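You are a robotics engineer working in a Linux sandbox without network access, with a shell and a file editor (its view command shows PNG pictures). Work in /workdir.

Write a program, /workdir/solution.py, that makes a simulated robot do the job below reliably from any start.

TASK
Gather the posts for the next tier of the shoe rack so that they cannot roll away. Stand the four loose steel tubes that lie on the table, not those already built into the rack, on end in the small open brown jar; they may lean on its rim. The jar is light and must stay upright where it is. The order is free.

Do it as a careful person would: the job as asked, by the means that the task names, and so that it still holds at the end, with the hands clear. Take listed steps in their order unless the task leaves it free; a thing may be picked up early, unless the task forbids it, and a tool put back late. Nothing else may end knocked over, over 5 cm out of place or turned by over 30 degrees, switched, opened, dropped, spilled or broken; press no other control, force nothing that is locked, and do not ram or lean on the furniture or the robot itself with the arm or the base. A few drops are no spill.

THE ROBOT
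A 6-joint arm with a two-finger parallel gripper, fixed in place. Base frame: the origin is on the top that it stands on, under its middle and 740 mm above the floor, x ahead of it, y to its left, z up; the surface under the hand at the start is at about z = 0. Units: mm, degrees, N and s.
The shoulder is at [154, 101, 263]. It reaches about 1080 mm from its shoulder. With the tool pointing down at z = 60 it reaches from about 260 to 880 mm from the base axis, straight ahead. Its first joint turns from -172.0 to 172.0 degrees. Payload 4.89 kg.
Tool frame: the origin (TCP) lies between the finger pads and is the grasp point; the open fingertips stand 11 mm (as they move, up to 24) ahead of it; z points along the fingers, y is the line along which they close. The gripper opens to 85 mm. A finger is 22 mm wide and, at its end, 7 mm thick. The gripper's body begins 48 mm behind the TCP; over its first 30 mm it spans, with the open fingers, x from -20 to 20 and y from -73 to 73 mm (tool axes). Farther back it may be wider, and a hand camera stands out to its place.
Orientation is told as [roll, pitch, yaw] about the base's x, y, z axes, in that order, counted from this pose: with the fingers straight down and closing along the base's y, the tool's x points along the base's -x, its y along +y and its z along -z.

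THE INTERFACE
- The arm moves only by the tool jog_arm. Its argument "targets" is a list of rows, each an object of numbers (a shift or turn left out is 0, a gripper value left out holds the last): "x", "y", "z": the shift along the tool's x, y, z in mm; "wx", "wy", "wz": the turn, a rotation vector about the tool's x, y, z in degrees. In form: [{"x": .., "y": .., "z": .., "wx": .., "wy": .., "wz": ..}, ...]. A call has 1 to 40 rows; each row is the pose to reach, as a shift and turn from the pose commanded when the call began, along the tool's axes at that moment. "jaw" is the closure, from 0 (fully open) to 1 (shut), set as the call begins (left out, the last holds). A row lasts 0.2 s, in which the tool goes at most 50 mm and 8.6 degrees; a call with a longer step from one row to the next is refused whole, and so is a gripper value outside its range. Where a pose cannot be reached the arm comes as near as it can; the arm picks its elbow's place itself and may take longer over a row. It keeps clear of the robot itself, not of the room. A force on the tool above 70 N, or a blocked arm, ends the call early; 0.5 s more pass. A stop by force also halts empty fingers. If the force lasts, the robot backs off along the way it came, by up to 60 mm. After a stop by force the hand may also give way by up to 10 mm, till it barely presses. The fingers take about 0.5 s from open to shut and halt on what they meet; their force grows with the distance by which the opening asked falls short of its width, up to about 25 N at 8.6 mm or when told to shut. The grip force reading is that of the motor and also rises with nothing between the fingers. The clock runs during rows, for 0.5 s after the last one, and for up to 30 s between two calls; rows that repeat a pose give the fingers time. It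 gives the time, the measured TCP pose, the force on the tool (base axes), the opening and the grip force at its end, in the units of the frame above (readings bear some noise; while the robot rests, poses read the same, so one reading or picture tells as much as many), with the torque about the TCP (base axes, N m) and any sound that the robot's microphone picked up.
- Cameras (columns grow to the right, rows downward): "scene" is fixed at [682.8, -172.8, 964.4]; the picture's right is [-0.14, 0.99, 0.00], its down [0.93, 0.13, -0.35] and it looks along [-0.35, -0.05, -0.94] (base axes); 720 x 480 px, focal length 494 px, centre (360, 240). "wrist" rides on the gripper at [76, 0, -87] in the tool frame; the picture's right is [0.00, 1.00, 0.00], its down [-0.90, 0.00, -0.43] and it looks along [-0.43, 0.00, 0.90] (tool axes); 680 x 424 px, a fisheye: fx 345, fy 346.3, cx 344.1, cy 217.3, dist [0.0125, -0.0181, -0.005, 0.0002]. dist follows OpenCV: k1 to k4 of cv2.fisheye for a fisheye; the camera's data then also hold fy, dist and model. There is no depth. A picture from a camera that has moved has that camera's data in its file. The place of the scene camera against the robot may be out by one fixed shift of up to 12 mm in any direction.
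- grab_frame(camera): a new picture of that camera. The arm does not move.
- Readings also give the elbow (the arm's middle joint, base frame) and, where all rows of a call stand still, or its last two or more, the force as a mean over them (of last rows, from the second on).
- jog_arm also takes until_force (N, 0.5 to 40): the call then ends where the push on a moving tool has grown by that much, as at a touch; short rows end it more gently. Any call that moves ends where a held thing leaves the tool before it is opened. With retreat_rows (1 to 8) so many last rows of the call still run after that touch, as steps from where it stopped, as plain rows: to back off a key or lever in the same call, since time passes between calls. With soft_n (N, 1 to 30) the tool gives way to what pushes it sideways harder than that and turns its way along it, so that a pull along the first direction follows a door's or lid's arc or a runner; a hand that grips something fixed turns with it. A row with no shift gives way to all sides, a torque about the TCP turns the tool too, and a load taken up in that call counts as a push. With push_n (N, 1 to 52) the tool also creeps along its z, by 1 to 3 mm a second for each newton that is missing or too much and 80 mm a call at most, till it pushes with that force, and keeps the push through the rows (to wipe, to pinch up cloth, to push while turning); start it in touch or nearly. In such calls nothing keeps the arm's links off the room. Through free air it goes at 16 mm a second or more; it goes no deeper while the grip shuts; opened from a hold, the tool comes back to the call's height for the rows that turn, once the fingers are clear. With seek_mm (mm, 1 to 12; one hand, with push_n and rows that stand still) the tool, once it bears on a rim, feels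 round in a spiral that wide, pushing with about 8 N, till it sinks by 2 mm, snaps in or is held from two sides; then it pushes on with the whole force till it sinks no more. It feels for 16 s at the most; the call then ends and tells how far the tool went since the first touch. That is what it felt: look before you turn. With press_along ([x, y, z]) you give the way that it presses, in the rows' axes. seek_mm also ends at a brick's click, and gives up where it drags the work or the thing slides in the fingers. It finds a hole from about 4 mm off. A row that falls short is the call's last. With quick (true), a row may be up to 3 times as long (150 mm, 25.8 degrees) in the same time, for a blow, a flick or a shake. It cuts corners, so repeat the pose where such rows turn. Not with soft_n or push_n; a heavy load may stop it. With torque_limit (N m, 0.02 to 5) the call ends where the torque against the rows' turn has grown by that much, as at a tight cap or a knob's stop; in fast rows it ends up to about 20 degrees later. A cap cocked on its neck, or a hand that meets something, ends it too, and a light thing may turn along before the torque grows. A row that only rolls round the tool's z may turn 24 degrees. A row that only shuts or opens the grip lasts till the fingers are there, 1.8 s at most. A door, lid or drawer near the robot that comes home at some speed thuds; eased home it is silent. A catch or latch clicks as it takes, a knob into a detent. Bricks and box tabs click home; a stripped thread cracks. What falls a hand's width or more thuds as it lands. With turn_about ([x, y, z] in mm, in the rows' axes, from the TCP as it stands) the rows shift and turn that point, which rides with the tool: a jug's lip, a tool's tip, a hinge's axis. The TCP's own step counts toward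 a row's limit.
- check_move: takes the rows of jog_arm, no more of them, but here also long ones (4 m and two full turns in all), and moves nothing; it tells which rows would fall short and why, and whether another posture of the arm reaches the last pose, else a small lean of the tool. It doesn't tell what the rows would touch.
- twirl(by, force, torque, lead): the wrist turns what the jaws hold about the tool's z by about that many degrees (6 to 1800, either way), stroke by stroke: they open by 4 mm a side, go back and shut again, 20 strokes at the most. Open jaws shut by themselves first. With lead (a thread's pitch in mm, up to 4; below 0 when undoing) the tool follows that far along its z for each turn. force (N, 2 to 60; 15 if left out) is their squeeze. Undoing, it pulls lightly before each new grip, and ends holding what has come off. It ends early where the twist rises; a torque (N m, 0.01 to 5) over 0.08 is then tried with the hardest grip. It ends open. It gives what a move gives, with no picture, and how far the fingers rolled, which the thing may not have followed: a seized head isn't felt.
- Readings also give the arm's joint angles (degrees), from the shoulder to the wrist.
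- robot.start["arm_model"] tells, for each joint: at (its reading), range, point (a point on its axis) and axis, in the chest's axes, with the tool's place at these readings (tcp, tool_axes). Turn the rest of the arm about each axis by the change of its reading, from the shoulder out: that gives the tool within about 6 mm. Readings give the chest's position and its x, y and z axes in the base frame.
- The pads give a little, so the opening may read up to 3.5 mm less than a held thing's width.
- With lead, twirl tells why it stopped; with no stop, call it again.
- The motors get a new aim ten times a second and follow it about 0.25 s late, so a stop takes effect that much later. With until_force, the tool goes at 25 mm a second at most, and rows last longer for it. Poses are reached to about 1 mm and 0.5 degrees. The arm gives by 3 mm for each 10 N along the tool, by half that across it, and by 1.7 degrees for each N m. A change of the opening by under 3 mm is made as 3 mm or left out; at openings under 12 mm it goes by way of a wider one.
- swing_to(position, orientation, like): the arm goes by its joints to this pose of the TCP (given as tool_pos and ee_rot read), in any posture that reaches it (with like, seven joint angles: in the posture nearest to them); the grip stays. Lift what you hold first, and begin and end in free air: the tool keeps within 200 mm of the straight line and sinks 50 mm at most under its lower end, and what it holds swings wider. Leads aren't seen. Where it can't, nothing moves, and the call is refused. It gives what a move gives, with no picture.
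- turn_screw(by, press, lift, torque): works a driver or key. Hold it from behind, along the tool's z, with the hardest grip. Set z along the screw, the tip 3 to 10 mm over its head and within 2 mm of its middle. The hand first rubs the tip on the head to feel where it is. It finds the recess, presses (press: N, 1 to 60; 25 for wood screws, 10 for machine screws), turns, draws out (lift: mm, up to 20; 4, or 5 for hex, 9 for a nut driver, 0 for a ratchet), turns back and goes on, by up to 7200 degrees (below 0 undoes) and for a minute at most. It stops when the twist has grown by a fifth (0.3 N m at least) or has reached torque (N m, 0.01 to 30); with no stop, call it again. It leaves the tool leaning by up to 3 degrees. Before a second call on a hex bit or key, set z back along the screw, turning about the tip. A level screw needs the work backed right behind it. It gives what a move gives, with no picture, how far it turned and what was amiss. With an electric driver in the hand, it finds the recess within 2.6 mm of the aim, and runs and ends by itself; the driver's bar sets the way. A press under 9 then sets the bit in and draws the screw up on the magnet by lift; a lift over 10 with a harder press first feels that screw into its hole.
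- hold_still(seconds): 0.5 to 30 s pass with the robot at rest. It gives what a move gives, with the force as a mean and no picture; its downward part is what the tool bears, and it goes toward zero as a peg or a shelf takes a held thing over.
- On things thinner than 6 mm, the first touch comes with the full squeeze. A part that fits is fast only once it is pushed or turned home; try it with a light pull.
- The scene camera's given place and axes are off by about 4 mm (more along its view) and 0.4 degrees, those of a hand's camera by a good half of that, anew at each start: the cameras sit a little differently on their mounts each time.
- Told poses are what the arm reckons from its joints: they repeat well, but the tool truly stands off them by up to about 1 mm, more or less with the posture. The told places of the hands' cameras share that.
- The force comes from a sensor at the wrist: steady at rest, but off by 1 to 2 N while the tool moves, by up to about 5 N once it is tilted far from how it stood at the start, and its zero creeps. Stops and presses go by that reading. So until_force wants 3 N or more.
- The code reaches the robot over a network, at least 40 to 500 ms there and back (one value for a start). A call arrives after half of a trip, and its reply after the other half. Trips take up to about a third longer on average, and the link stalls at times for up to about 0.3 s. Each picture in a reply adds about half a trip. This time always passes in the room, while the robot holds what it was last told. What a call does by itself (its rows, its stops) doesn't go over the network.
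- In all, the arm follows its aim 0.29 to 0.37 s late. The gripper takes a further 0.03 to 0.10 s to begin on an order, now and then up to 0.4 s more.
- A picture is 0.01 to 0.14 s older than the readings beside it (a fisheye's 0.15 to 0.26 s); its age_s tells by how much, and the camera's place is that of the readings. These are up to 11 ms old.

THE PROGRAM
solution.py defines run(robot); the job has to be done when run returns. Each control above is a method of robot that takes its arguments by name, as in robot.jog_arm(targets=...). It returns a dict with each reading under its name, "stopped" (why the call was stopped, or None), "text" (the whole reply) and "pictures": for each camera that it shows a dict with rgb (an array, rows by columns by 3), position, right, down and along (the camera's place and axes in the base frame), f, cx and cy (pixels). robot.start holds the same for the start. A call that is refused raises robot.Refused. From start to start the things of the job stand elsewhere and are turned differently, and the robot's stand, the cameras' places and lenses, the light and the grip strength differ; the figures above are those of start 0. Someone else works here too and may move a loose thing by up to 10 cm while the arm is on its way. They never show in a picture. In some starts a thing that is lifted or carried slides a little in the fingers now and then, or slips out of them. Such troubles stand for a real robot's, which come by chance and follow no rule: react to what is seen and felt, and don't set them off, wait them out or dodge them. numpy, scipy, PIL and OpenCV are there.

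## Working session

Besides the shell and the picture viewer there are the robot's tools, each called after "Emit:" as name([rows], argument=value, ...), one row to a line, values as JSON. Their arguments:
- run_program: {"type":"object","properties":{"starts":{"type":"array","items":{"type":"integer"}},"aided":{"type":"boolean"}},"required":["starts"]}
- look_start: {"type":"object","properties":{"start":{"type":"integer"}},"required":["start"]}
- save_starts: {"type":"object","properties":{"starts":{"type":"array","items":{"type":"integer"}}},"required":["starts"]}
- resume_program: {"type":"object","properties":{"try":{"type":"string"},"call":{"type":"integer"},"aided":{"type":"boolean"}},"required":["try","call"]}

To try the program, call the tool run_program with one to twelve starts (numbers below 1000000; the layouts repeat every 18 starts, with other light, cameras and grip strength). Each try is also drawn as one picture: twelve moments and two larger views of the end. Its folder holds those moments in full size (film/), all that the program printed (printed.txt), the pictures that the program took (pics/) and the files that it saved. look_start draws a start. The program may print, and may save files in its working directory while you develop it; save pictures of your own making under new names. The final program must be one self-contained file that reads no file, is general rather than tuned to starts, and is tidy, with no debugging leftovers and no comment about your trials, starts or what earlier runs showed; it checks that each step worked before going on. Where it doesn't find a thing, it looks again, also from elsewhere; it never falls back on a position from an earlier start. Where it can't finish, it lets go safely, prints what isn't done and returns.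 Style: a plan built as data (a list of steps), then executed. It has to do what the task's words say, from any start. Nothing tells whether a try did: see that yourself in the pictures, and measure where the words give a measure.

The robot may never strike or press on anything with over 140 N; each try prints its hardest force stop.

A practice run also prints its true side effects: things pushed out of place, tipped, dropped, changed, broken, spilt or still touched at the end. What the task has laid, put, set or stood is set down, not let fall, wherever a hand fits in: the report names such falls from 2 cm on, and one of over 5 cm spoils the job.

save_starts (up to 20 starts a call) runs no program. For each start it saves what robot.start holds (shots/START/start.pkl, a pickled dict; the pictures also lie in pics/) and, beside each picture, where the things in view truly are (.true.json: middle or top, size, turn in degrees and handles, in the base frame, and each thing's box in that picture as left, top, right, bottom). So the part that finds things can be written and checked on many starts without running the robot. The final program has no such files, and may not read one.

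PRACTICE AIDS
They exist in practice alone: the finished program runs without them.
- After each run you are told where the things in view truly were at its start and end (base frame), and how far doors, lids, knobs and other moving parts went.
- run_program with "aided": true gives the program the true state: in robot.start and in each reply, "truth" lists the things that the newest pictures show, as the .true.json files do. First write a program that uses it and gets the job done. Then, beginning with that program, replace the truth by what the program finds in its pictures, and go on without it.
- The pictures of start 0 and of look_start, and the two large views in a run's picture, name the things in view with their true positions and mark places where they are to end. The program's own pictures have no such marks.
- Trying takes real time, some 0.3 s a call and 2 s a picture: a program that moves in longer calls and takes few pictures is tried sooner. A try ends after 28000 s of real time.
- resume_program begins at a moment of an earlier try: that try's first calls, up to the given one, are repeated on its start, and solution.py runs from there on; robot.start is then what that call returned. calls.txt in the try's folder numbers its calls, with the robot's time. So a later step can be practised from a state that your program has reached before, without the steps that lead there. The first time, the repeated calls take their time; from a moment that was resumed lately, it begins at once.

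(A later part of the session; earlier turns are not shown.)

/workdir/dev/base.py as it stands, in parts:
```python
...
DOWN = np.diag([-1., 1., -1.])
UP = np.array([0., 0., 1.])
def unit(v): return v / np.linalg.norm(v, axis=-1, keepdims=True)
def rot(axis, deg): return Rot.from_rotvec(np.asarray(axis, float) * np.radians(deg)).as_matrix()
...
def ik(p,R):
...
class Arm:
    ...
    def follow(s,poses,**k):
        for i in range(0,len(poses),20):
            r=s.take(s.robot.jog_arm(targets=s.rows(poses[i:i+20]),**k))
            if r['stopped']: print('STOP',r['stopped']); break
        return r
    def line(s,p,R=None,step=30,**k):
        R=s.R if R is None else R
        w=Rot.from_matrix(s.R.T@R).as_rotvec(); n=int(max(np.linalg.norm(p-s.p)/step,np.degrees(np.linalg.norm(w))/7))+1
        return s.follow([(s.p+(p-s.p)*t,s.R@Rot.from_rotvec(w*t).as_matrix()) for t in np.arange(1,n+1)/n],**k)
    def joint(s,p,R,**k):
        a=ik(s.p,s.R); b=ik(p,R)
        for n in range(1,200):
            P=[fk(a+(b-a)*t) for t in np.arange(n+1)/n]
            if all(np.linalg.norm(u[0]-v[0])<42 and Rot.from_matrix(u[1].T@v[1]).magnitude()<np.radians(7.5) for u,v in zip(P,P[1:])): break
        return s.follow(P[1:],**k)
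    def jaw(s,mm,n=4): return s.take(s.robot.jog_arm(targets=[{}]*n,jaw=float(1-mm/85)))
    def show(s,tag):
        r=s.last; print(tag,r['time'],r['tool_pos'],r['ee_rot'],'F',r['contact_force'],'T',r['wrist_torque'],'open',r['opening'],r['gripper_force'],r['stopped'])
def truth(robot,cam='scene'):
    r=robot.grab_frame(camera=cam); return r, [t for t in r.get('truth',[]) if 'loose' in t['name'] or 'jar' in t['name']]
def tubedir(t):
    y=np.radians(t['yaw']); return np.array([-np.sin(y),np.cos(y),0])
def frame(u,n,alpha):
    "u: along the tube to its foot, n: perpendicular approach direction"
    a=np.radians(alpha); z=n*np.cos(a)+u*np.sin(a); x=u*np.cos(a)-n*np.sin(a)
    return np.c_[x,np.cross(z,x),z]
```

View /workdir/pics/a.png

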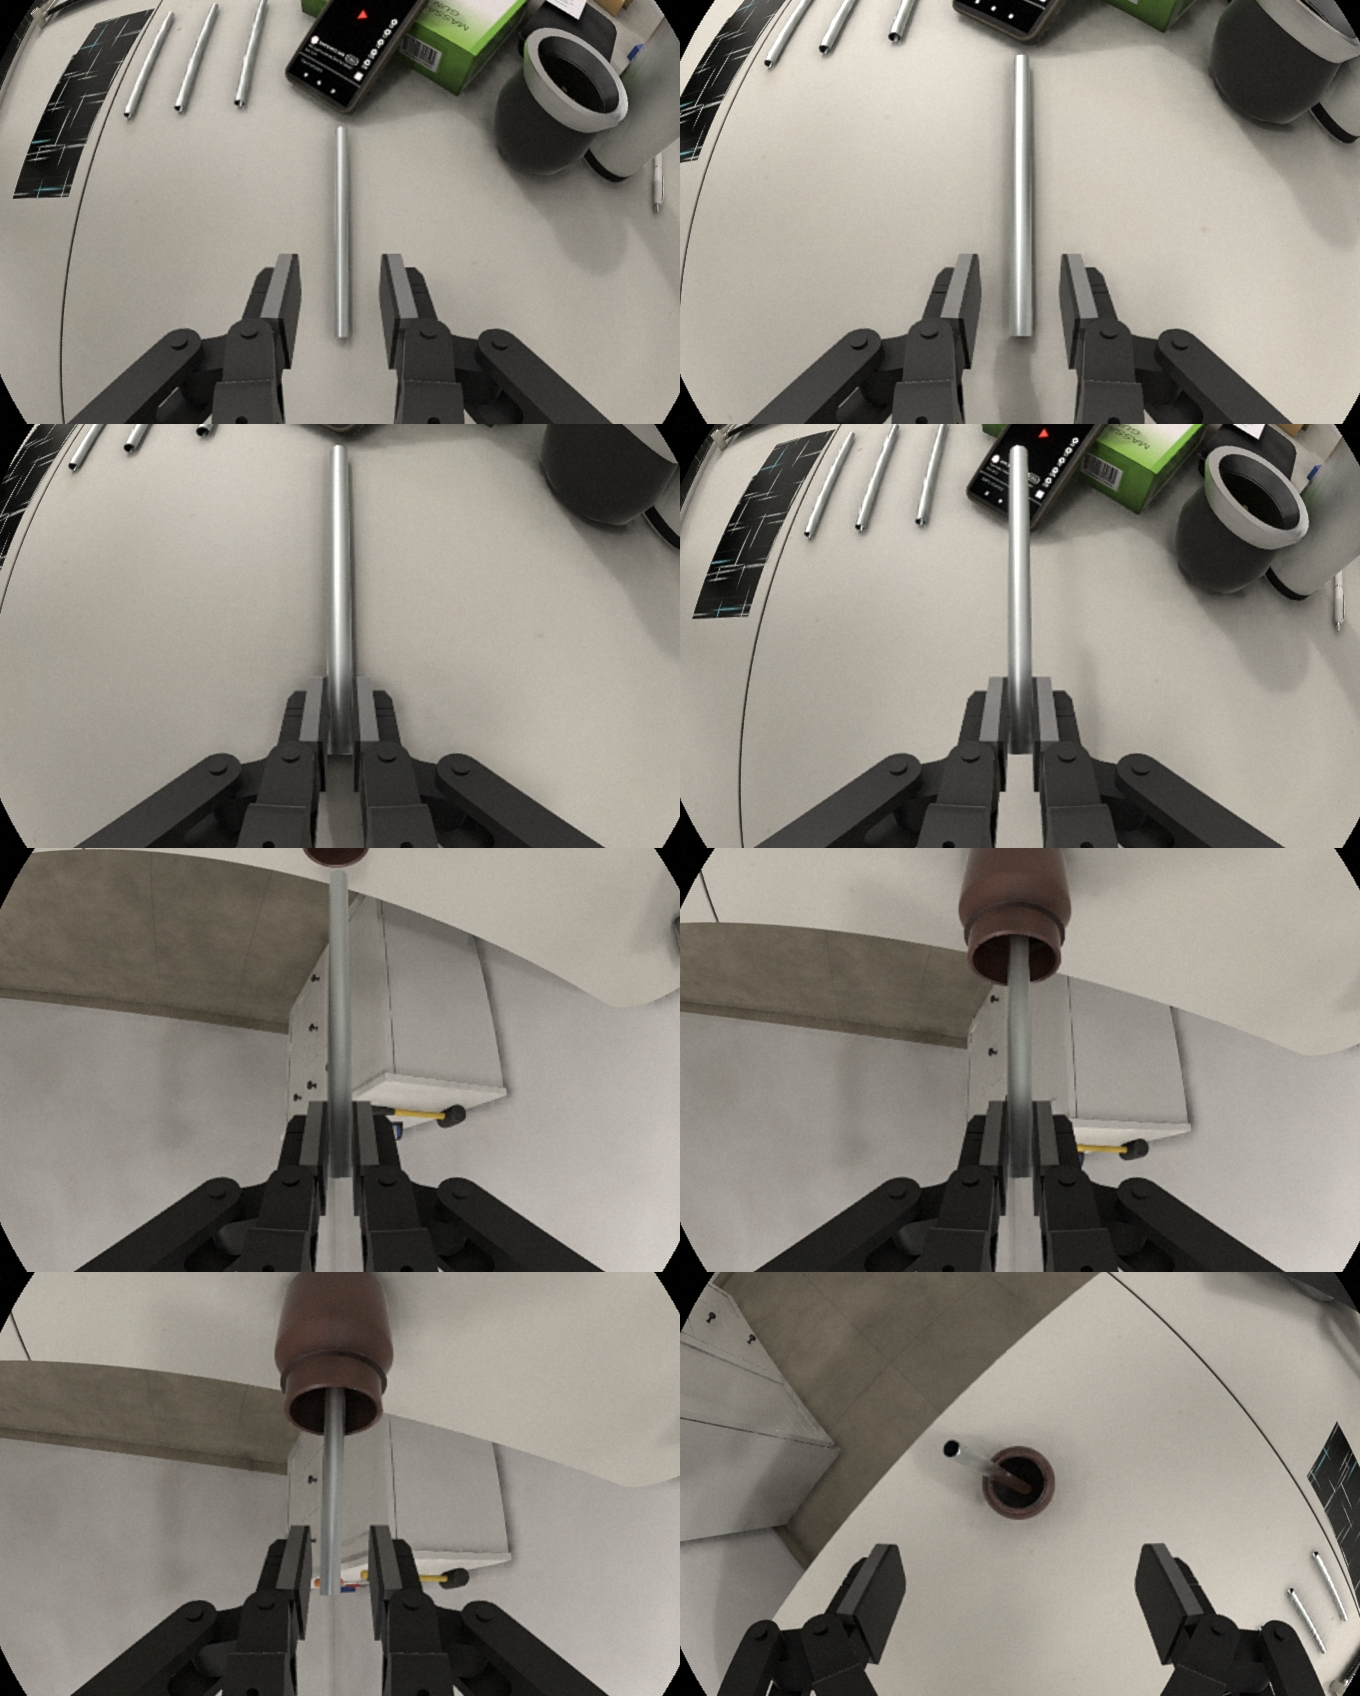

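```bash
cd /workdir/dev; cat > e2.py <<'EOF'
def run(robot):
    A=Arm(robot); c=robot.start['pictures']['scene']; C=c['position']
    A.jaw(24)
    for k,(x,z) in enumerate([((1,0,0),(0,1,0)),((0,0,1),(0,1,0)),((0,0,-1),(0,1,0))]):
        x=np.array(x,float);z=np.array(z,float); R=np.c_[x,np.cross(z,x),z]
        p=np.array([C[0]-40,C[1]+110,480.])
        print(ik(p,R))
        if k==0: A.line(np.r_[A.p[:2],480])
        A.joint(p,R); A.show('p'); r=robot.grab_frame(camera='scene')
        pickle.dump((A.p,A.R,r['pictures']['scene'],A.last['joint angles']),open(f'hand{k}.pkl','wb'))
EOF
cat base.py e2.py > ../solution.py; cd ..; python3 -c "
import pickle,numpy as np,sys
sys.path.insert(0,'dev'); from base import *
np.set_printoptions(precision=1,suppress=True)
for s in range(18):
    d=pickle.load(open(f'shots/{s}/start.pkl','rb')); c=d['pictures']['wrist']; R=Rot.from_euler('xyz',d['ee_rot'],degrees=True).as_matrix()@DOWN
    a=R.T@c['along']; print(s,R.T@(c['position']-d['tool_pos']),np.degrees(np.arctan2(a[0],a[2])).round(1),(R.T@c['right']*57.3),c['f'],c['cx'],c['cy'],c['rgb'].shape, 'top limit',(np.degrees(np.arctan2(a[0],a[2]))+np.degrees(c['cy']/c['fy'])).round(1), c['dist']*100)
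"
```

```text
0 [ 75.6   0.2 -86.2] -25.4 [-0.  57.3  0. ] 345.0 344.1 217.3 (424, 680, 3) top limit 10.5 [ 1.2 -1.8 -0.5  0. ]
1 [ 75.6  -0.3 -86.1] -25.5 [ 0.  57.3  0.1] 345.0 344.1 217.3 (424, 680, 3) top limit 10.5 [ 1.2 -1.8 -0.5  0. ]
2 [ 75.2   0.1 -85.8] -25.4 [ 0.  57.3 -0.1] 345.0 344.1 217.3 (424, 680, 3) top limit 10.5 [ 1.2 -1.8 -0.5  0. ]
3 [ 75.5   0.2 -85.9] -25.4 [ 0.1 57.3  0.1] 345.0 344.1 217.3 (424, 680, 3) top limit 10.5 [ 1.2 -1.8 -0.5  0. ]
4 [ 75.8   0.1 -86.3] -25.5 [-0.1 57.3 -0. ] 345.0 344.1 217.3 (424, 680, 3) top limit 10.4 [ 1.2 -1.8 -0.5  0. ]
5 [ 75.4  -0.  -86.4] -25.5 [ 0.  57.3  0.1] 345.0 344.1 217.3 (424, 680, 3) top limit 10.5 [ 1.2 -1.8 -0.5  0. ]
6 [ 76.    0.3 -86.1] -25.5 [ 0.  57.3  0. ] 345.0 344.1 217.3 (424, 680, 3) top limit 10.5 [ 1.2 -1.8 -0.5  0. ]
7 [ 75.8   0.7 -86.1] -25.5 [ 0.1 57.3  0.1] 345.0 344.1 217.3 (424, 680, 3) top limit 10.4 [ 1.2 -1.8 -0.5  0. ]
8 [ 75.6   0.2 -86.3] -25.6 [ 0.  57.3  0.1] 345.0 344.1 217.3 (424, 680, 3) top limit 10.4 [ 1.2 -1.8 -0.5  0. ]
9 [ 75.3  -0.1 -86.4] -25.4 [ 0.  57.3 -0. ] 345.0 344.1 217.3 (424, 680, 3) top limit 10.5 [ 1.2 -1.8 -0.5  0. ]
10 [ 76.1  -0.  -86. ] -25.6 [-0.  57.3 -0.1] 345.0 344.1 217.3 (424, 680, 3) top limit 10.3 [ 1.2 -1.8 -0.5  0. ]
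11 [ 75.9   0.2 -86.4] -25.5 [ 0.  57.3 -0. ] 345.0 344.1 217.3 (424, 680, 3) top limit 10.5 [ 1.2 -1.8 -0.5  0. ]
12 [ 75.5   0.5 -86.2] -25.3 [ 0.  57.3 -0.1] 345.0 344.1 217.3 (424, 680, 3) top limit 10.6 [ 1.2 -1.8 -0.5  0. ]
13 [ 75.7   0.4 -86.2] -25.4 [-0.  57.3 -0. ] 345.0 344.1 217.3 (424, 680, 3) top limit 10.5 [ 1.2 -1.8 -0.5  0. ]
14 [ 75.5  -0.7 -86.2] -25.5 [-0.  57.3  0. ] 345.0 344.1 217.3 (424, 680, 3) top limit 10.5 [ 1.2 -1.8 -0.5  0. ]
15 [ 75.3  -0.3 -85.9] -25.4 [-0.1 57.3 -0. ] 345.0 344.1 217.3 (424, 680, 3) top limit 10.5 [ 1.2 -1.8 -0.5  0. ]
16 [ 75.8  -0.3 -86.2] -25.5 [-0.  57.3  0.1] 345.0 344.1 217.3 (424, 680, 3) top limit 10.5 [ 1.2 -1.8 -0.5  0. ]
17 [ 75.7   0.  -86.2] -25.5 [-0.1 57.3  0.1] 345.0 344.1 217.3 (424, 680, 3) top limit 10.4 [ 1.2 -1.8 -0.5  0. ]
```

Emit:
run_program(starts=[1])

```text
start 1: the program ran to its end; ended at 22 s after 10 calls; force stops 0; side effects: none; picture: runs/003_start1/film.png
truly, at the start (base frame, mm): loose steel tube middle [390.0, 319.0, 5.0], turned 0.0 degrees; brown jar middle [420.0, 46.0, 40.0], turned 70.0 degrees; loose steel tube middle [450.0, 319.0, 5.0], turned 0.0 degrees; loose steel tube middle [510.0, 319.0, 5.0], turned 0.0 degrees; loose steel tube middle [600.0, 129.0, 5.0], turned 0.0 degrees; phone middle [620.0, 297.0, 50.0], turned -40.0 degrees; flat side panel middle [289.0, 326.0, 1.0], its own corners [[227.0, 222.0, 1.0], [338.0, 215.0, 1.0], [351.0, 430.0, 0.0], [240.0, 437.0, 0.0]], 100% lying open; flat side panel middle [281.0, 265.0, 0.0], its own corners [[223.0, 158.0, 0.0], [335.0, 157.0, 0.0], [339.0, 371.0, 0.0], [227.0, 373.0, 0.0]], 100% lying open; carton lid middle [688.0, 383.0, 55.0], turned to -0.0 degrees (shut 0.0, open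 170.0); green carton middle [688.0, 383.0, 27.0], turned -39.0 degrees; mate cup middle [767.0, 208.0, 49.0], turned 0.0 degrees
truly, at the end (base frame, mm): loose steel tube middle [390.0, 319.0, 5.0], turned 0.0 degrees; brown jar middle [420.0, 46.0, 40.0], turned 70.0 degrees; loose steel tube middle [450.0, 319.0, 5.0], turned 0.0 degrees; loose steel tube middle [510.0, 319.0, 5.0], turned 0.0 degrees; loose steel tube middle [600.0, 129.0, 5.0], turned 0.0 degrees
truly, parts that move: carton lid turns from 0 (shut) to 170 (open) degrees: -0 at the start, -0 to -0 on the way, -0 at the end
[-23.18654335   6.8880768   98.63847528  15.52655208  23.18654335
  90.        ]
p 11.3 [506.9, 196.4, 479.7] [-90.2, -0.2, 179.9] F [0.5, 3.3, -0.2] T [0.11, 0.12, 0.13] open 24.1 0.0 None
[-2.31865434e+01  6.88807680e+00  9.86384753e+01  1.55265521e+01
  2.31865434e+01  1.16946176e-14]
p 15.0 [506.5, 196.6, 480.3] [106.9, 89.8, 17.2] F [0.5, 2.5, -0.5] T [0.17, 0.12, 0.12] open 24.1 0.1 None
[ -23.18654335    6.8880768    98.63847528   15.52655208   23.18654335
 -180.        ]
p 21.8 [506.7, 196.6, 480.5] [23.4, -88.1, 66.7] F [1.0, 2.7, -0.4] T [0.15, 0.12, 0.2] open 24.1 0.0 None
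```

```bash
cd /workdir; ls runs/003_start1; python3 -c "
import pickle,numpy as np,cv2
out=[]
for k in range(3):
    p,R,c,q=pickle.load(open(f'runs/003_start1/hand{k}.pkl','rb'))
    ax=0 if k==0 else 1
    zz,xx=np.meshgrid(np.arange(-340,60,0.4),np.arange(-110,110,0.4))
    P=p+zz[...,None]*R[:,2]+xx[...,None]*R[:,ax]-c['position']
    d=P@c['along']; u=P@c['right']/d*c['f']+c['cx']; v=P@c['down']/d*c['f']+c['cy']
    im=cv2.remap(c['rgb'][:,:,::-1].copy(),u.astype('f4'),v.astype('f4'),cv2.INTER_CUBIC)
    im=(255*(im/255.)**0.6).astype('u1')
    for z in range(-320,60,20):
        a=int((z+340)/0.4); cv2.line(im,(a,0),(a,550),(0,200,0) if z%100 else (0,0,255),1); cv2.putText(im,str(z),(a+2,12),0,0.4,(0,255,255))
    for x in range(-100,110,20):
        a=int((x+110)/0.4); cv2.line(im,(0,a),(1000,a),(0,200,0) if x else (0,0,255),1); cv2.putText(im,str(x),(2,a-2),0,0.4,(0,255,255))
    out.append(im); print(R.T@(c['position']-p))
cv2.imwrite('pics/a.png',np.vstack(out[:2]))
"
```

```text
calls.txt
film
film.png
hand0.pkl
hand1.pkl
hand2.pkl
pics
printed.txt
solution.py
[  38.42000813 -479.41783884 -108.25737284]
[ 478.27645387   41.31988537 -109.92415906]
[-475.0073068   -33.63085371 -124.77453332]
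```

View /workdir/pics/a.png

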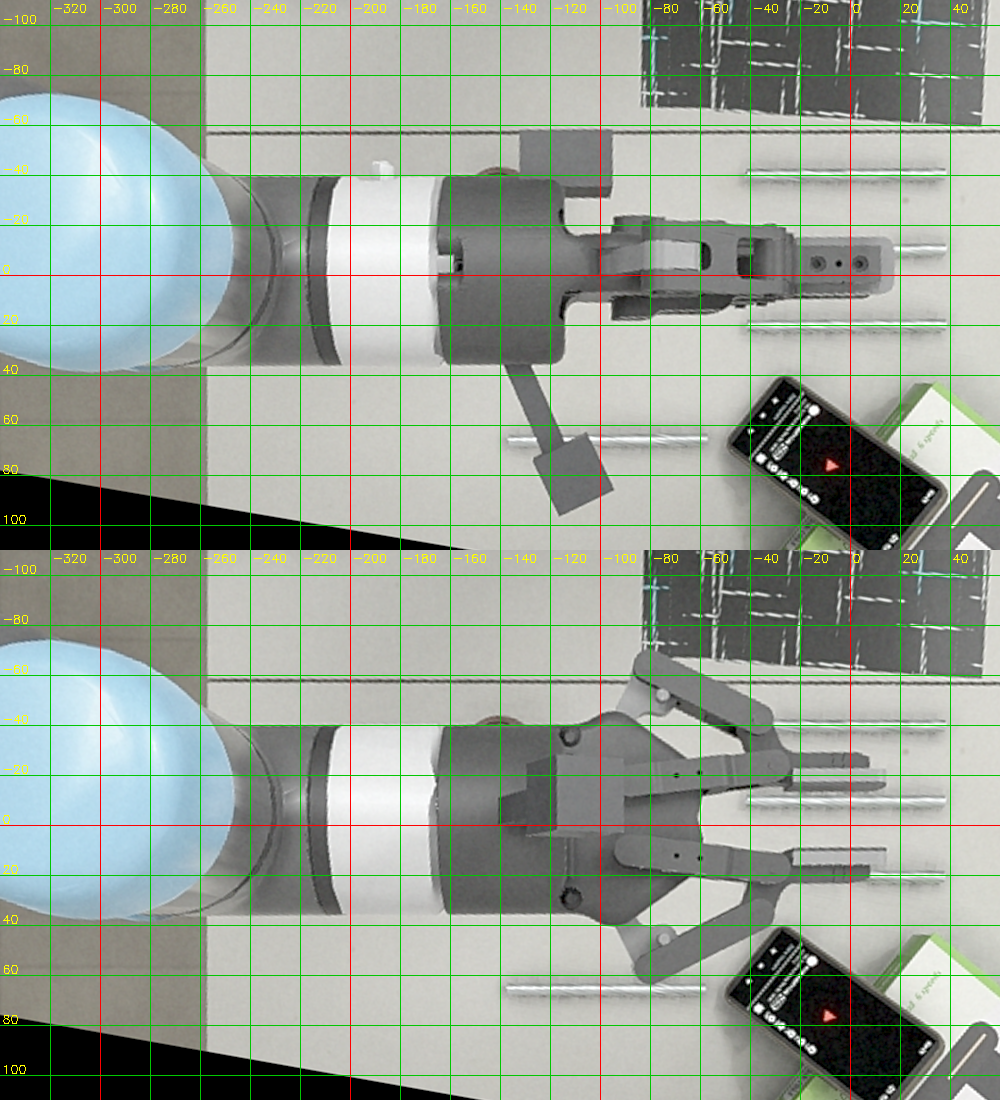

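```bash
cd /workdir; cat >> dev/base.py <<'EOF'
def project(c,P):
    d=np.asarray(P,float)-c['position']; x,y,z=d@np.asarray(c['right']),d@np.asarray(c['down']),d@np.asarray(c['along'])
    if 'dist' in c:
        r=np.hypot(x,y)+1e-9; t=np.arctan2(r,z); k=c['dist']; s=t*(1+k[0]*t**2+k[1]*t**4+k[2]*t**6+k[3]*t**8)/r
        return np.stack([c['cx']+c['f']*x*s,c['cy']+c['fy']*y*s],-1)
    return np.stack([c['cx']+c['f']*x/z,c['cy']+c['f']*y/z],-1)
def loadpic(path):
    import json
    c={k:(np.array(v) if isinstance(v,list) else v) for k,v in json.load(open(path+'.json')).items()}; c['rgb']=cv2.imread(path+'.png')[:,:,::-1].copy(); return c
EOF
python3 -c "
import sys; sys.path.insert(0,'dev'); from base import *
out=[]
c=loadpic('runs/002_start0/pics/068_wrist'); J=np.array([392,-445,0.])
n=unit(np.r_[(J-c['position'])[:2],0]); l=np.cross(Z,n)
zz,xx=np.meshgrid(np.arange(100,-10,-0.2),np.arange(-50,50,0.2),indexing='ij')
a=np.linspace(0,2*np.pi,200)
for name,x0,y0,S,W in (('068',250,0,4,170),('078',290,160,7,97)):
  c=loadpic(f'runs/002_start0/pics/{name}_wrist')
  im=cv2.resize(c['rgb'][y0:y0+W,x0:x0+W,::-1],None,fx=S,fy=S,interpolation=cv2.INTER_CUBIC); im=(255*(im/255.)**0.6).astype('u1')
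  raw=im.copy()
  for r,z in ((30,0),(30,55),(24,68),(23.5,80),(21.5,80)):
    uv=project(c,J+np.c_[r*np.cos(a),r*np.sin(a),a*0+z])
    for u,v in (uv-[x0,y0]+.5)*S-.5: cv2.circle(im,(int(u),int(v)),0,(0,255,0))
  out.append(np.hstack([raw,im])[:679,:1358])
cv2.imwrite('pics/a.png',np.vstack(out))
"
```

```text
(no output)
```

View /workdir/pics/a.png

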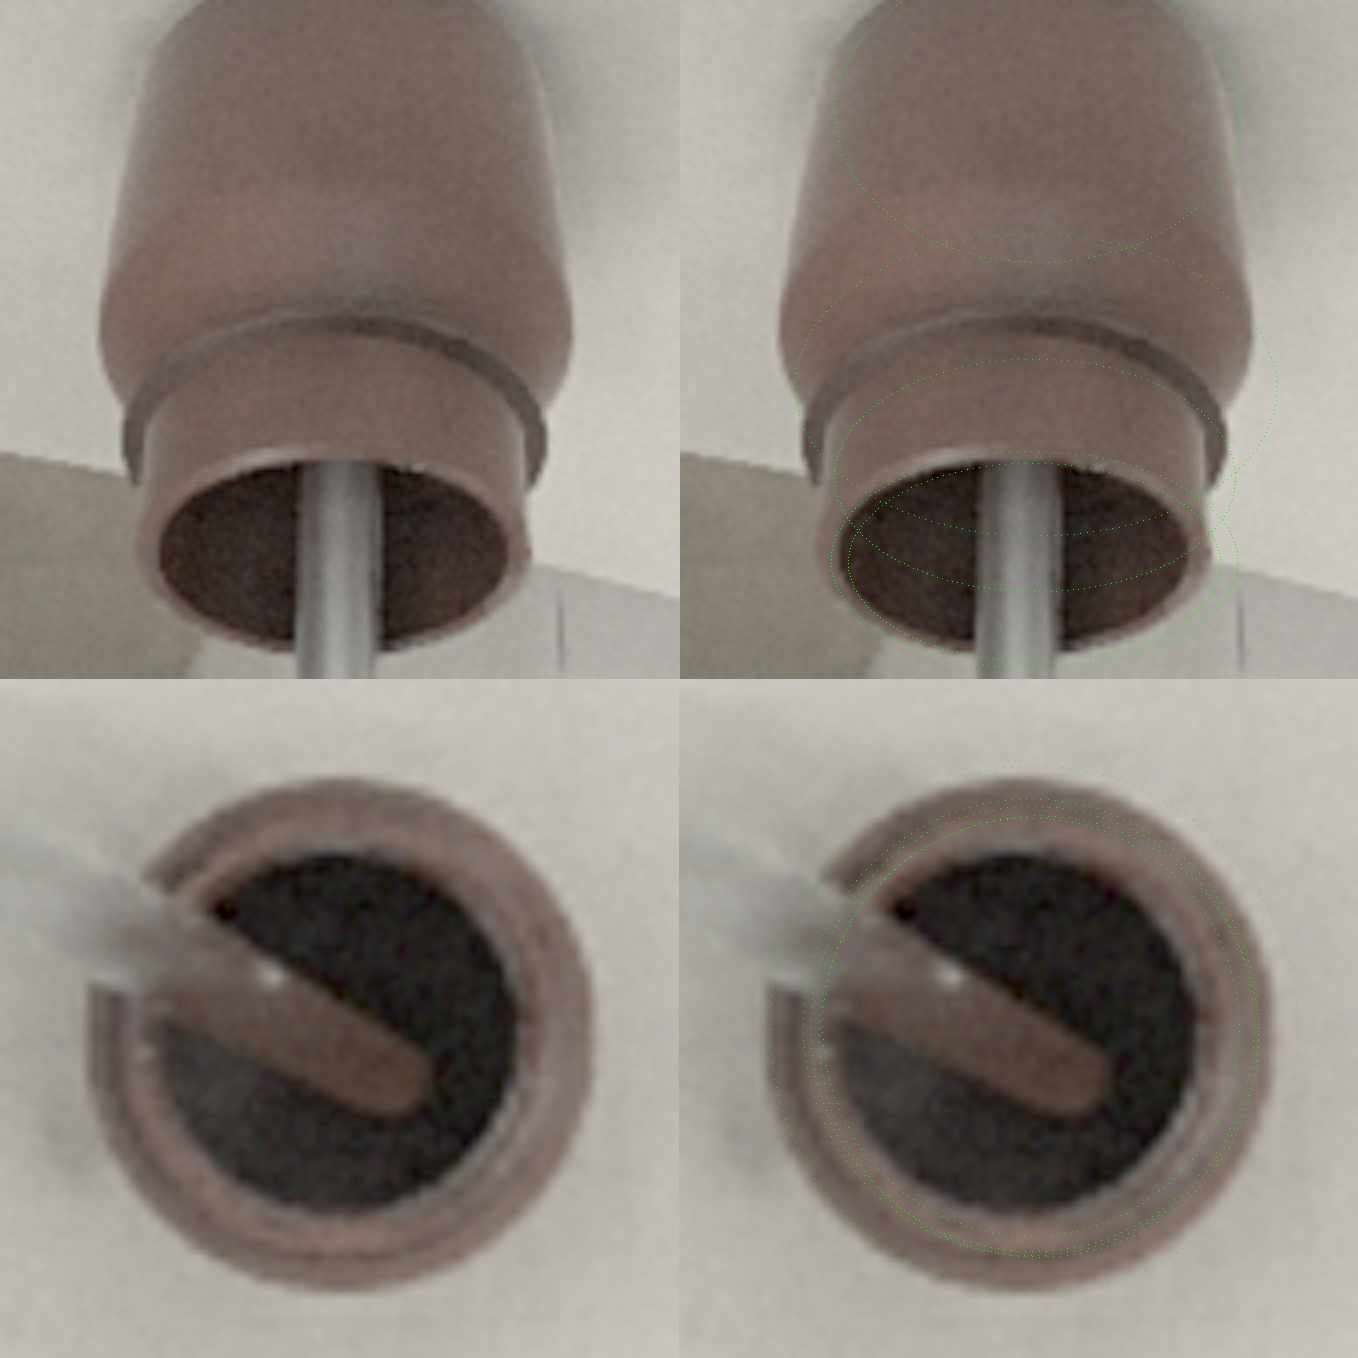

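```bash
cd /workdir/dev; cat > e3.py <<'EOF'
def brief(T): return [(t['name'][:5],t['centre'],t.get('tilt'),t.get('yaw'),t.get('foot_top_z')) for t in T]
def look(A,eye,target,xdir):
    a=unit(target-eye); xc=unit(xdir-a*(xdir@a)); R=np.c_[xc,np.cross(a,xc),a]@rot(Y,25.5)
    return eye-R@np.array([76,0,-86]),R
def run(robot):
    A=Arm(robot); T=robot.start['truth']
    J=np.array([t for t in T if 'jar' in t['name']][0]['centre'][:2]+[0.])
    tubes=[t for t in T if 'loose' in t['name']]
    n=rot(Z,-80)@unit(np.r_[J[:2]-[60,0],0]); l=np.cross(Z,n)
    slots=[((4,0),(13,0)),((-1.5,11.5),(6,10.5)),((-1.5,-11.5),(6,-10.5)),((-13,0),(-2,0))]
    for k,t in enumerate(tubes):
        c=np.array(t['centre']); u=tubedir(t)
        if u@(c-J)<0:u=-u
        al=45; R=frame(u,-UP,al); corner=R@np.array([-11,0,24.])
        p=c-u*(79-15)-corner; p[2]=1.3-corner[2]
        A.joint(p+[0,0,200],R); A.jaw(30); A.line(p+[0,0,60]); r,TT=truth(robot,'wrist')
        t2=min([x for x in TT if 'loose' in x['name']],key=lambda x:np.linalg.norm(np.array(x['centre'])-c))
        if np.linalg.norm(np.array(t2['centre'])-c)>2:
            print('MOVED tube',t,t2); c=np.array(t2['centre']); u2=tubedir(t2); u=u2*np.sign(u2@u); R=frame(u,-UP,al); corner=R@np.array([-11,0,24.]);p=c-u*(79-15)-corner; p[2]=1.3-corner[2]; A.line(p+[0,0,60],R)
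        A.line(p+[0,0,15]);A.line(p,step=5); A.jaw(0,6); A.show('grip')
        foot=A.R.T@(c+u*79-A.p); ut=A.R.T@u; mid=A.R.T@(c-A.p)
        def held(tag,cam='wrist'):
            r,TT=truth(robot,cam); e=A.p+A.R@mid
            x=min([x for x in TT if 'loose' in x['name']],key=lambda x:np.linalg.norm(np.array(x['centre'])-e))
            print(tag,'held off (tool)',(A.R.T@(np.array(x['centre'])-e)).round(1),x['tilt'],round(np.degrees(np.arccos((A.R@ut)[2])),1),A.last['opening'], [j['centre'] for j in TT if 'jar' in j['name']]); return TT
        A.line(p+[0,0,200]); held('lift')
        def place(f,m,z=4):
            F=J+n*f[0]+l*f[1]+Z*4; M=J+n*m[0]+l*m[1]+Z*80; d=unit(F-M); R=frame(d,unit(n-d*(n@d)),al)
            F=F+d*(z-4)/d[2]; return F-R@foot,R
        f,m=(-12,0),(-4,0)
        p,R=place(f,m,170); A.joint(p-n*60,R); p,R=place(f,m,110); A.line(p-n*50,R); TT=held('over')
        for j in TT:
            if 'jar' in j['name']: J=np.array(j['centre'][:2]+[0.])
        A.line(*place(f,m,90),step=10); held('mouth')
        A.line(*place(f,m,8),step=8); A.line(*place(*slots[k],8),step=3)
        A.line(*place(*slots[k],-3),step=1,until_force=3); print('foot z',(A.p+A.R@foot)[2]); held('down')
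        A.jaw(17); A.line(A.p-A.R[:,2]*50+[0,0,20],step=8); r,TT=truth(robot,'wrist'); 
        print([( (np.array(x['centre'])-J)@n,(np.array(x['centre'])-J)@l,x['centre'][2],x['tilt']) for x in TT if np.linalg.norm((np.array(x['centre'])-J)[:2])<60])
        A.line(A.p+[0,0,60])
        A.joint(*look(A,J+Z*330+n*25,J+Z*40,-n)); A.jaw(85); r,TT=truth(robot,'wrist')
        print([(round((np.array(x['centre'])-J)@n,1),round((np.array(x['centre'])-J)@l,1),x['centre'][2],x['tilt']) for x in TT if np.linalg.norm((np.array(x['centre'])-J)[:2])<60])
EOF
sed -i "s/if r\['stopped'\]: print('STOP',r\['stopped'\]); break/if r['stopped']: print('STOP',r['stopped'][:70]); break/; s/r\['gripper_force'\],r\['stopped'\])/r['gripper_force'])/" base.py
cat base.py e3.py > ../solution.py; echo "np.set_printoptions(legacy='1.25')" >> ../solution.py
```

```text
(no output)
```

Emit:
run_program(starts=[10], aided=true)

```text
start 10: the program ran to its end; ended at 149 s after 100 calls; force stops 0; side effects: none; picture: runs/004_start10/film.png
truly, at the start (base frame, mm): loose steel tube middle [537.0, -15.0, 5.0], turned -45.0 degrees; brown jar middle [282.0, -213.0, 40.0], turned 46.0 degrees; loose steel tube middle [579.0, -57.0, 5.0], turned -45.0 degrees; loose steel tube middle [622.0, -99.0, 5.0], turned -45.0 degrees; loose steel tube middle [551.0, -297.0, 5.0], turned -45.0 degrees; phone middle [684.0, -193.0, 50.0], turned -84.0 degrees; flat side panel middle [421.0, 24.0, 0.0], its own corners [[305.0, -10.0, 0.0], [383.0, -91.0, 0.0], [538.0, 59.0, 0.0], [460.0, 139.0, 0.0]], 100% lying open; flask cup middle [794.0, -429.0, 232.0], turned -25.0 degrees; mate cup middle [725.0, -360.0, 49.0], turned -45.0 degrees; flat side panel middle [470.0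, 62.0, 1.0], its own corners [[353.0, 32.0, 1.0], [427.0, -51.0, 1.0], [588.0, 91.0, 0.0], [514.0, 175.0, 0.0]], 100% lying open; carton lid middle [793.0, -180.0, 55.0], turned to -0.0 degrees (shut 0.0, open 170.0)
truly, at the end (base frame, mm): loose steel tube middle [268.0, -209.0, 79.0], turned -33.0 degrees; brown jar middle [280.0, -214.0, 40.0], turned 46.0 degrees; loose steel tube middle [273.0, -225.0, 79.0], turned -32.0 degrees; loose steel tube middle [276.0, -200.0, 82.0], turned -59.0 degrees; loose steel tube middle [281.0, -218.0, 83.0], turned -36.0 degrees; flat side panel middle [421.0, 24.0, 0.0], its own corners [[305.0, -10.0, 0.0], [383.0, -91.0, 0.0], [538.0, 59.0, 0.0], [460.0, 139.0, 0.0]], 100% lying open; flat side panel middle [470.0, 62.0, 1.0], its own corners [[353.0, 32.0, 1.0], [427.0, -51.0, 1.0], [588.0, 91.0, 0.0], [514.0, 175.0, 0.0]], 100% lying open; inner tier steel tube middle [187.0, 190.0, 211.0], turned -119.0 degrees
truly, parts that move: carton lid turns from 0 (shut) to 170 (open) degrees: -0 at the start, -0 to -0 on the way, -0 at the end
, 40.0, 0)]
[(-10.5, -2.2, 78.0, 155), (2.2, 0.3, 40.0, 0)]
grip 50.3 [527.3, -109.1, 26.2] [0.0, 45.0, -135.1] F [0.5, -1.2, -0.9] T [0.18, -0.04, 0.14] open 9.9 20.5
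lift held off (tool) [0.8 0.4 0.6] 90 90.0 9.9 [[281.0, -215.0, 40.0]]
over held off (tool) [ 0.4  1.  -0.6] 174 174.1 9.9 [[281.0, -215.0, 40.0]]
mouth held off (tool) [ 0.4  0.2 -0.2] 174 174.0 9.9 [[281.0, -215.0, 40.0]]
STOP stopped in row 6: the force on the tool changed by as much as was aske
foot z 4.463511950621182
down held off (tool) [-0.2  0.5  0.3] 175 174.4 9.9 [[281.0, -215.0, 40.0]]
[(-8.01839054368222, -11.38882843355661, 79.0, 157), (0.0, 0.0, 40.0, 0), (11.937492374977507, -5.2436891400381285, 78.0, 156)]
[(-8.0, -11.4, 79.0, 157), (0.0, 0.0, 40.0, 0), (11.9, -5.2, 78.0, 156)]
grip 87.2 [570.2, -149.9, 25.7] [-0.1, 44.9, -134.9] F [0.7, -0.9, -0.9] T [0.14, -0.02, 0.13] open 9.9 20.7
lift held off (tool) [-0.5 -0.4  0.3] 90 90.1 9.9 [[281.0, -215.0, 40.0]]
over held off (tool) [ 0.3 -0.2 -1. ] 174 173.8 9.9 [[281.0, -215.0, 40.0]]
mouth held off (tool) [-0.5 -0.4 -0.2] 174 173.7 9.9 [[281.0, -215.0, 40.0]]
STOP stopped in row 5: the force on the tool changed by as much as was aske
foot z 5.477393695959989
down held off (tool) [-0.8 -0.8 -0.5] 174 174.3 9.9 [[276.0, -215.0, 42.0]]
[(0.8622230328058486, -13.86566159408555, 78.0, 156), (0.5565093655557981, -0.8308413362662469, 40.0, 0), (13.034820257819302, 0.3057136672500512, 79.0, 159), (-12.462620043993704, -8.347640483336972, 83.0, 175)]
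[(0.9, -13.9, 78.0, 156), (0.6, -0.8, 40.0, 0), (13.0, 0.3, 79.0, 159), (-12.5, -8.3, 83.0, 175)]
grip 123.2 [499.4, -348.8, 26.3] [-0.2, 44.8, -134.9] F [0.2, -0.4, -0.4] T [0.06, -0.05, 0.05] open 9.9 20.6
lift held off (tool) [-2.3  0.4  2.2] 93 90.1 9.9 [[280.0, -215.0, 40.0]]
over held off (tool) [-2.2 -0.2  2.2] 176 173.5 9.9 [[280.0, -215.0, 40.0]]
mouth held off (tool) [-2.   0.1  1.8] 177 174.0 9.9 [[280.0, -215.0, 40.0]]
STOP stopped in row 6: the force on the tool changed by as much as was aske
foot z 4.607653592110637
down held off (tool) [-0.5  0.3  0. ] 172 171.5 9.9 [[280.0, -214.0, 40.0]]
[(1.6930643690720955, -13.309152228529753, 79.0, 157), (-0.8308413362662469, -0.5565093655557981, 40.0, 0), (12.203978921553055, -0.2507956983057469, 79.0, 158), (-10.236582581770511, -11.67100582840196, 82.0, 166), (1.9360146432429426, 2.500369432933641, 83.0, 169)]
[(1.7, -13.3, 79.0, 157), (-0.8, -0.6, 40.0, 0), (12.2, -0.3, 79.0, 158), (-10.2, -11.7, 82.0, 166), (1.9, 2.5, 83.0, 169)]
```

```bash
cd /workdir/runs/004_start10; head -9 printed.txt | cut -c1-200; python3 -c "
import cv2,numpy as np,glob
f=sorted(glob.glob('pics/*wrist.png'))[1:]
print(len(f))
rows=[]
for k in range(4):
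    g=f[k*7:k*7+7]; I=[cv2.imread(x) for x in g]
    rows.append(np.hstack([I[2][:340,240:440],I[3][:340,240:440],I[4][:340,240:440],I[5][:340,200:480],cv2.resize(I[6][117:287,245:445],None,fx=2,fy=2,interpolation=cv2.INTER_CUBIC)]))
cv2.imwrite('/workdir/pics/a.png',np.vstack(rows))"
```

```text
grip 13.0 [485.1, -67.1, 25.4] [-0.2, 45.3, -135.3] F [0.3, -0.7, -0.4] T [0.09, -0.02, 0.09] open 9.9 20.6
lift held off (tool) [-1.5 -0.1  1.4] 92 90.1 9.9 [[282.0, -213.0, 40.0]]
over held off (tool) [-3.3  0.3  1.9] 179 174.4 9.9 [[282.0, -213.0, 40.0]]
mouth held off (tool) [-3.   0.7  2.9] 179 174.4 9.9 [[282.0, -213.0, 40.0]]
STOP stopped in row 6: the force on the tool changed by as much as was aske
foot z 4.657076356303975
down held off (tool) [-2.7  0.2  2.4] 179 173.9 9.9 [[281.0, -215.0, 40.0]]
[(-10.534450824885662, -2.2417283104929933, 78.0, 155), (2.218192038088292, 0.2821773948453493, 40.0, 0)]
[(-10.5, -2.2, 78.0, 155), (2.2, 0.3, 40.0, 0)]
28
```

View /workdir/pics/a.png

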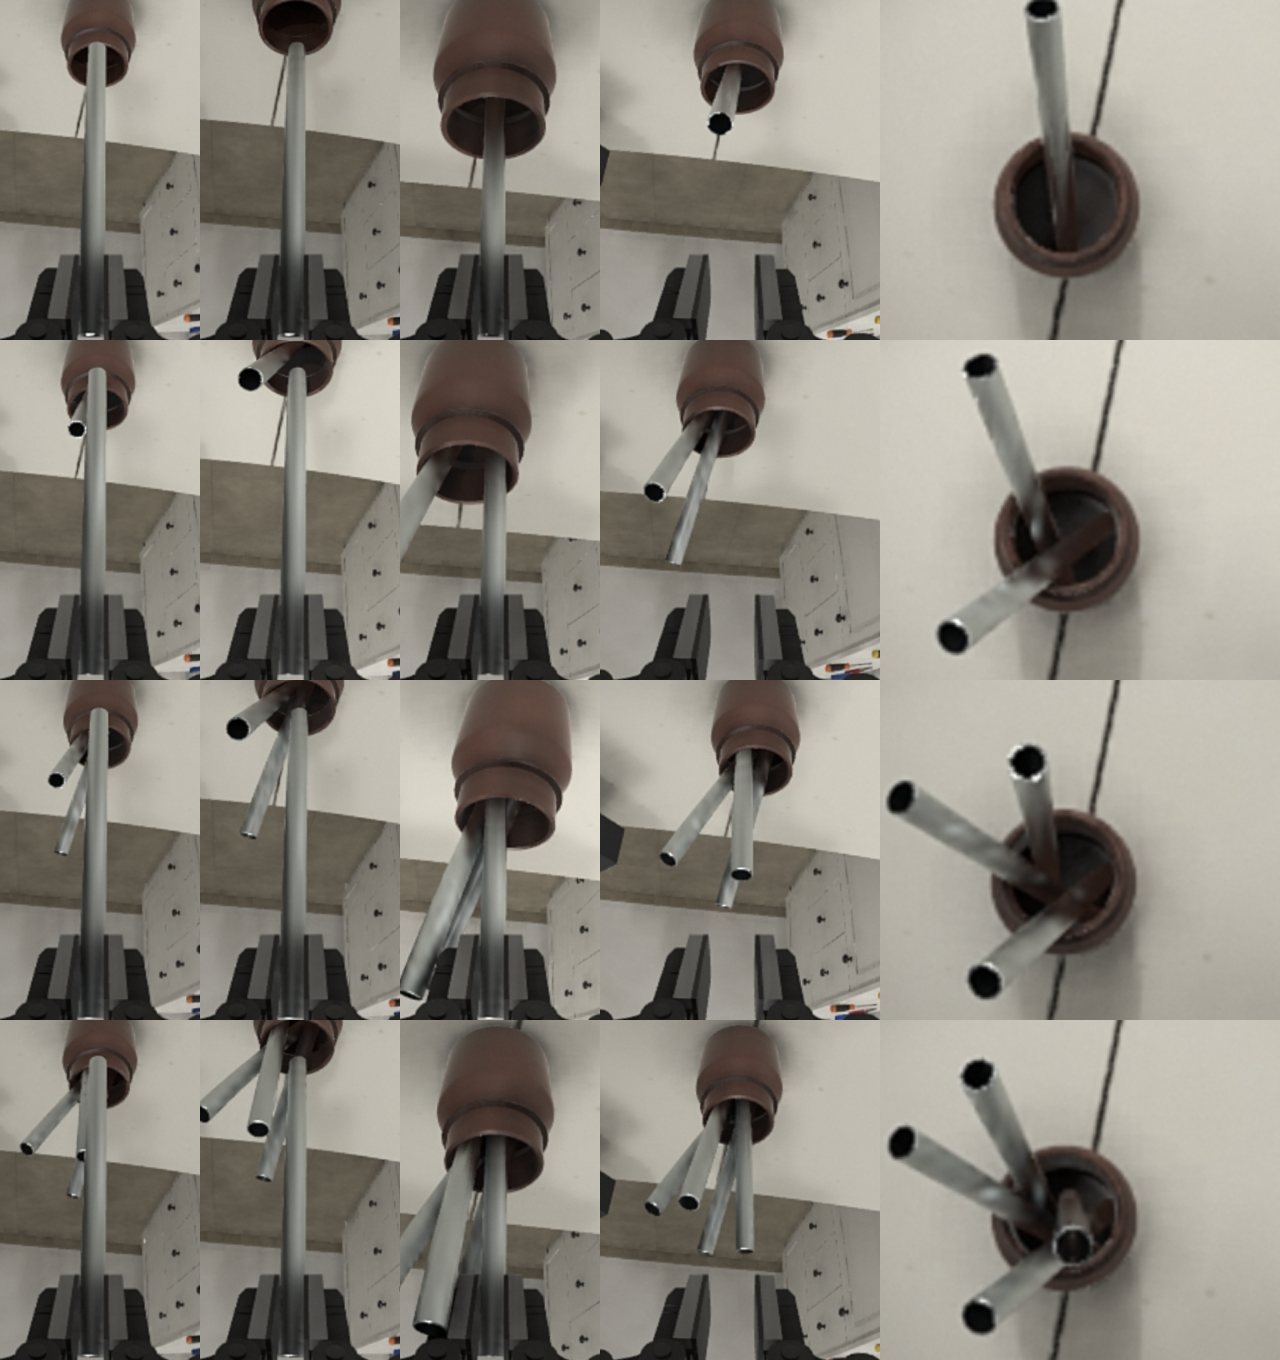

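```bash
cd /workdir/dev; cat > e4.py <<'EOF'
np.set_printoptions(legacy='1.25')
def run(robot):
    A=Arm(robot); T=robot.start['truth']
    J=np.array([t for t in T if 'jar' in t['name']][0]['centre'][:2]+[0.])
    tubes=[t for t in T if 'loose' in t['name']]
    C=np.array([t['centre'] for t in tubes]); lone=np.argmax(np.linalg.norm(C-C.mean(0),axis=1))
    for k,(t,(al,s)) in enumerate(zip([t for i,t in enumerate(tubes) if i!=lone],[(45,18),(45,40),(30,40)])):
        c=np.array(t['centre']); u=tubedir(t)
        if u@(C[lone]-c)<0:u=-u
        R=frame(u,-UP,al); corner=R@np.array([-11,0,24.])
        p=c-u*(79-s)-corner; p[2]=1.3-corner[2]
        A.joint(p+[0,0,250],R); A.jaw(30); A.line(p+[0,0,60]); r,TT=truth(robot,'wrist')
        t2=min([x for x in TT if 'loose' in x['name']],key=lambda x:np.linalg.norm(np.array(x['centre'])-c))
        if np.linalg.norm(np.array(t2['centre'])-c)>2:
            print('MOVED tube',t['centre'],t2['centre'],t2['yaw']); c=np.array(t2['centre']); u2=tubedir(t2); u=u2*np.sign(u2@u); R=frame(u,-UP,al); corner=R@np.array([-11,0,24.]);p=c-u*(79-s)-corner; p[2]=1.3-corner[2]; A.line(p+[0,0,60],R)
        A.line(p+[0,0,15]);A.line(p,step=5); A.jaw(0,6)
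        ut=A.R.T@u; mid=A.R.T@(c-A.p); wt=A.R.T@UP; p0,R0=A.p,A.R; log=[]
        def held(tag,cam='wrist'):
            r,TT=truth(robot,cam); e=A.p+A.R@mid
            L=[x for x in TT if 'loose' in x['name']]
            if not L: log.append(tag+' none'); return False
            x=min(L,key=lambda x:np.linalg.norm(np.array(x['centre'])-e)); d=A.R.T@(np.array(x['centre'])-e)
            log.append(f"{tag}{r['pictures'] and ''} t{A.last['time']:.0f} ax{d@ut:.0f} up{d@wt:.0f} y{d[1]:.0f} o{A.last['opening']:.0f}"); return A.last['opening']>5
        ok=True; d=rot(np.cross(UP,u),99)@u; Rv=rot(np.cross(UP,u),99)@R
        for tag,(pp,RR) in (('l30',(p+[0,0,30],R)),('l200',(p+[0,0,200],R)),('vert',(p+[0,0,230]+u*120,Rv)),('mv',(p+[0,0,300]+u*200,Rv)),('dn',(p+[0,0,260]+u*200,Rv)),('back',(p+[0,0,200],R))):
            A.line(pp,RR); ok=held(tag)
            if not ok: break
        print((al,s),'grip',A.last['gripper_force'],' | '.join(log))
        if ok: A.line(p+[0,0,25]); A.line(p,step=3,until_force=4)
        A.jaw(30); A.line(A.p+[0,0,200])
EOF
cat base.py e4.py > ../solution.py; sed -i "s/print('STOP',r\['stopped'\]\[:70\]); break/print('STOP',r['stopped'][:90]) if 'as much' not in r['stopped'] else 0; break/" ../solution.py
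```

```text
(no output)
```

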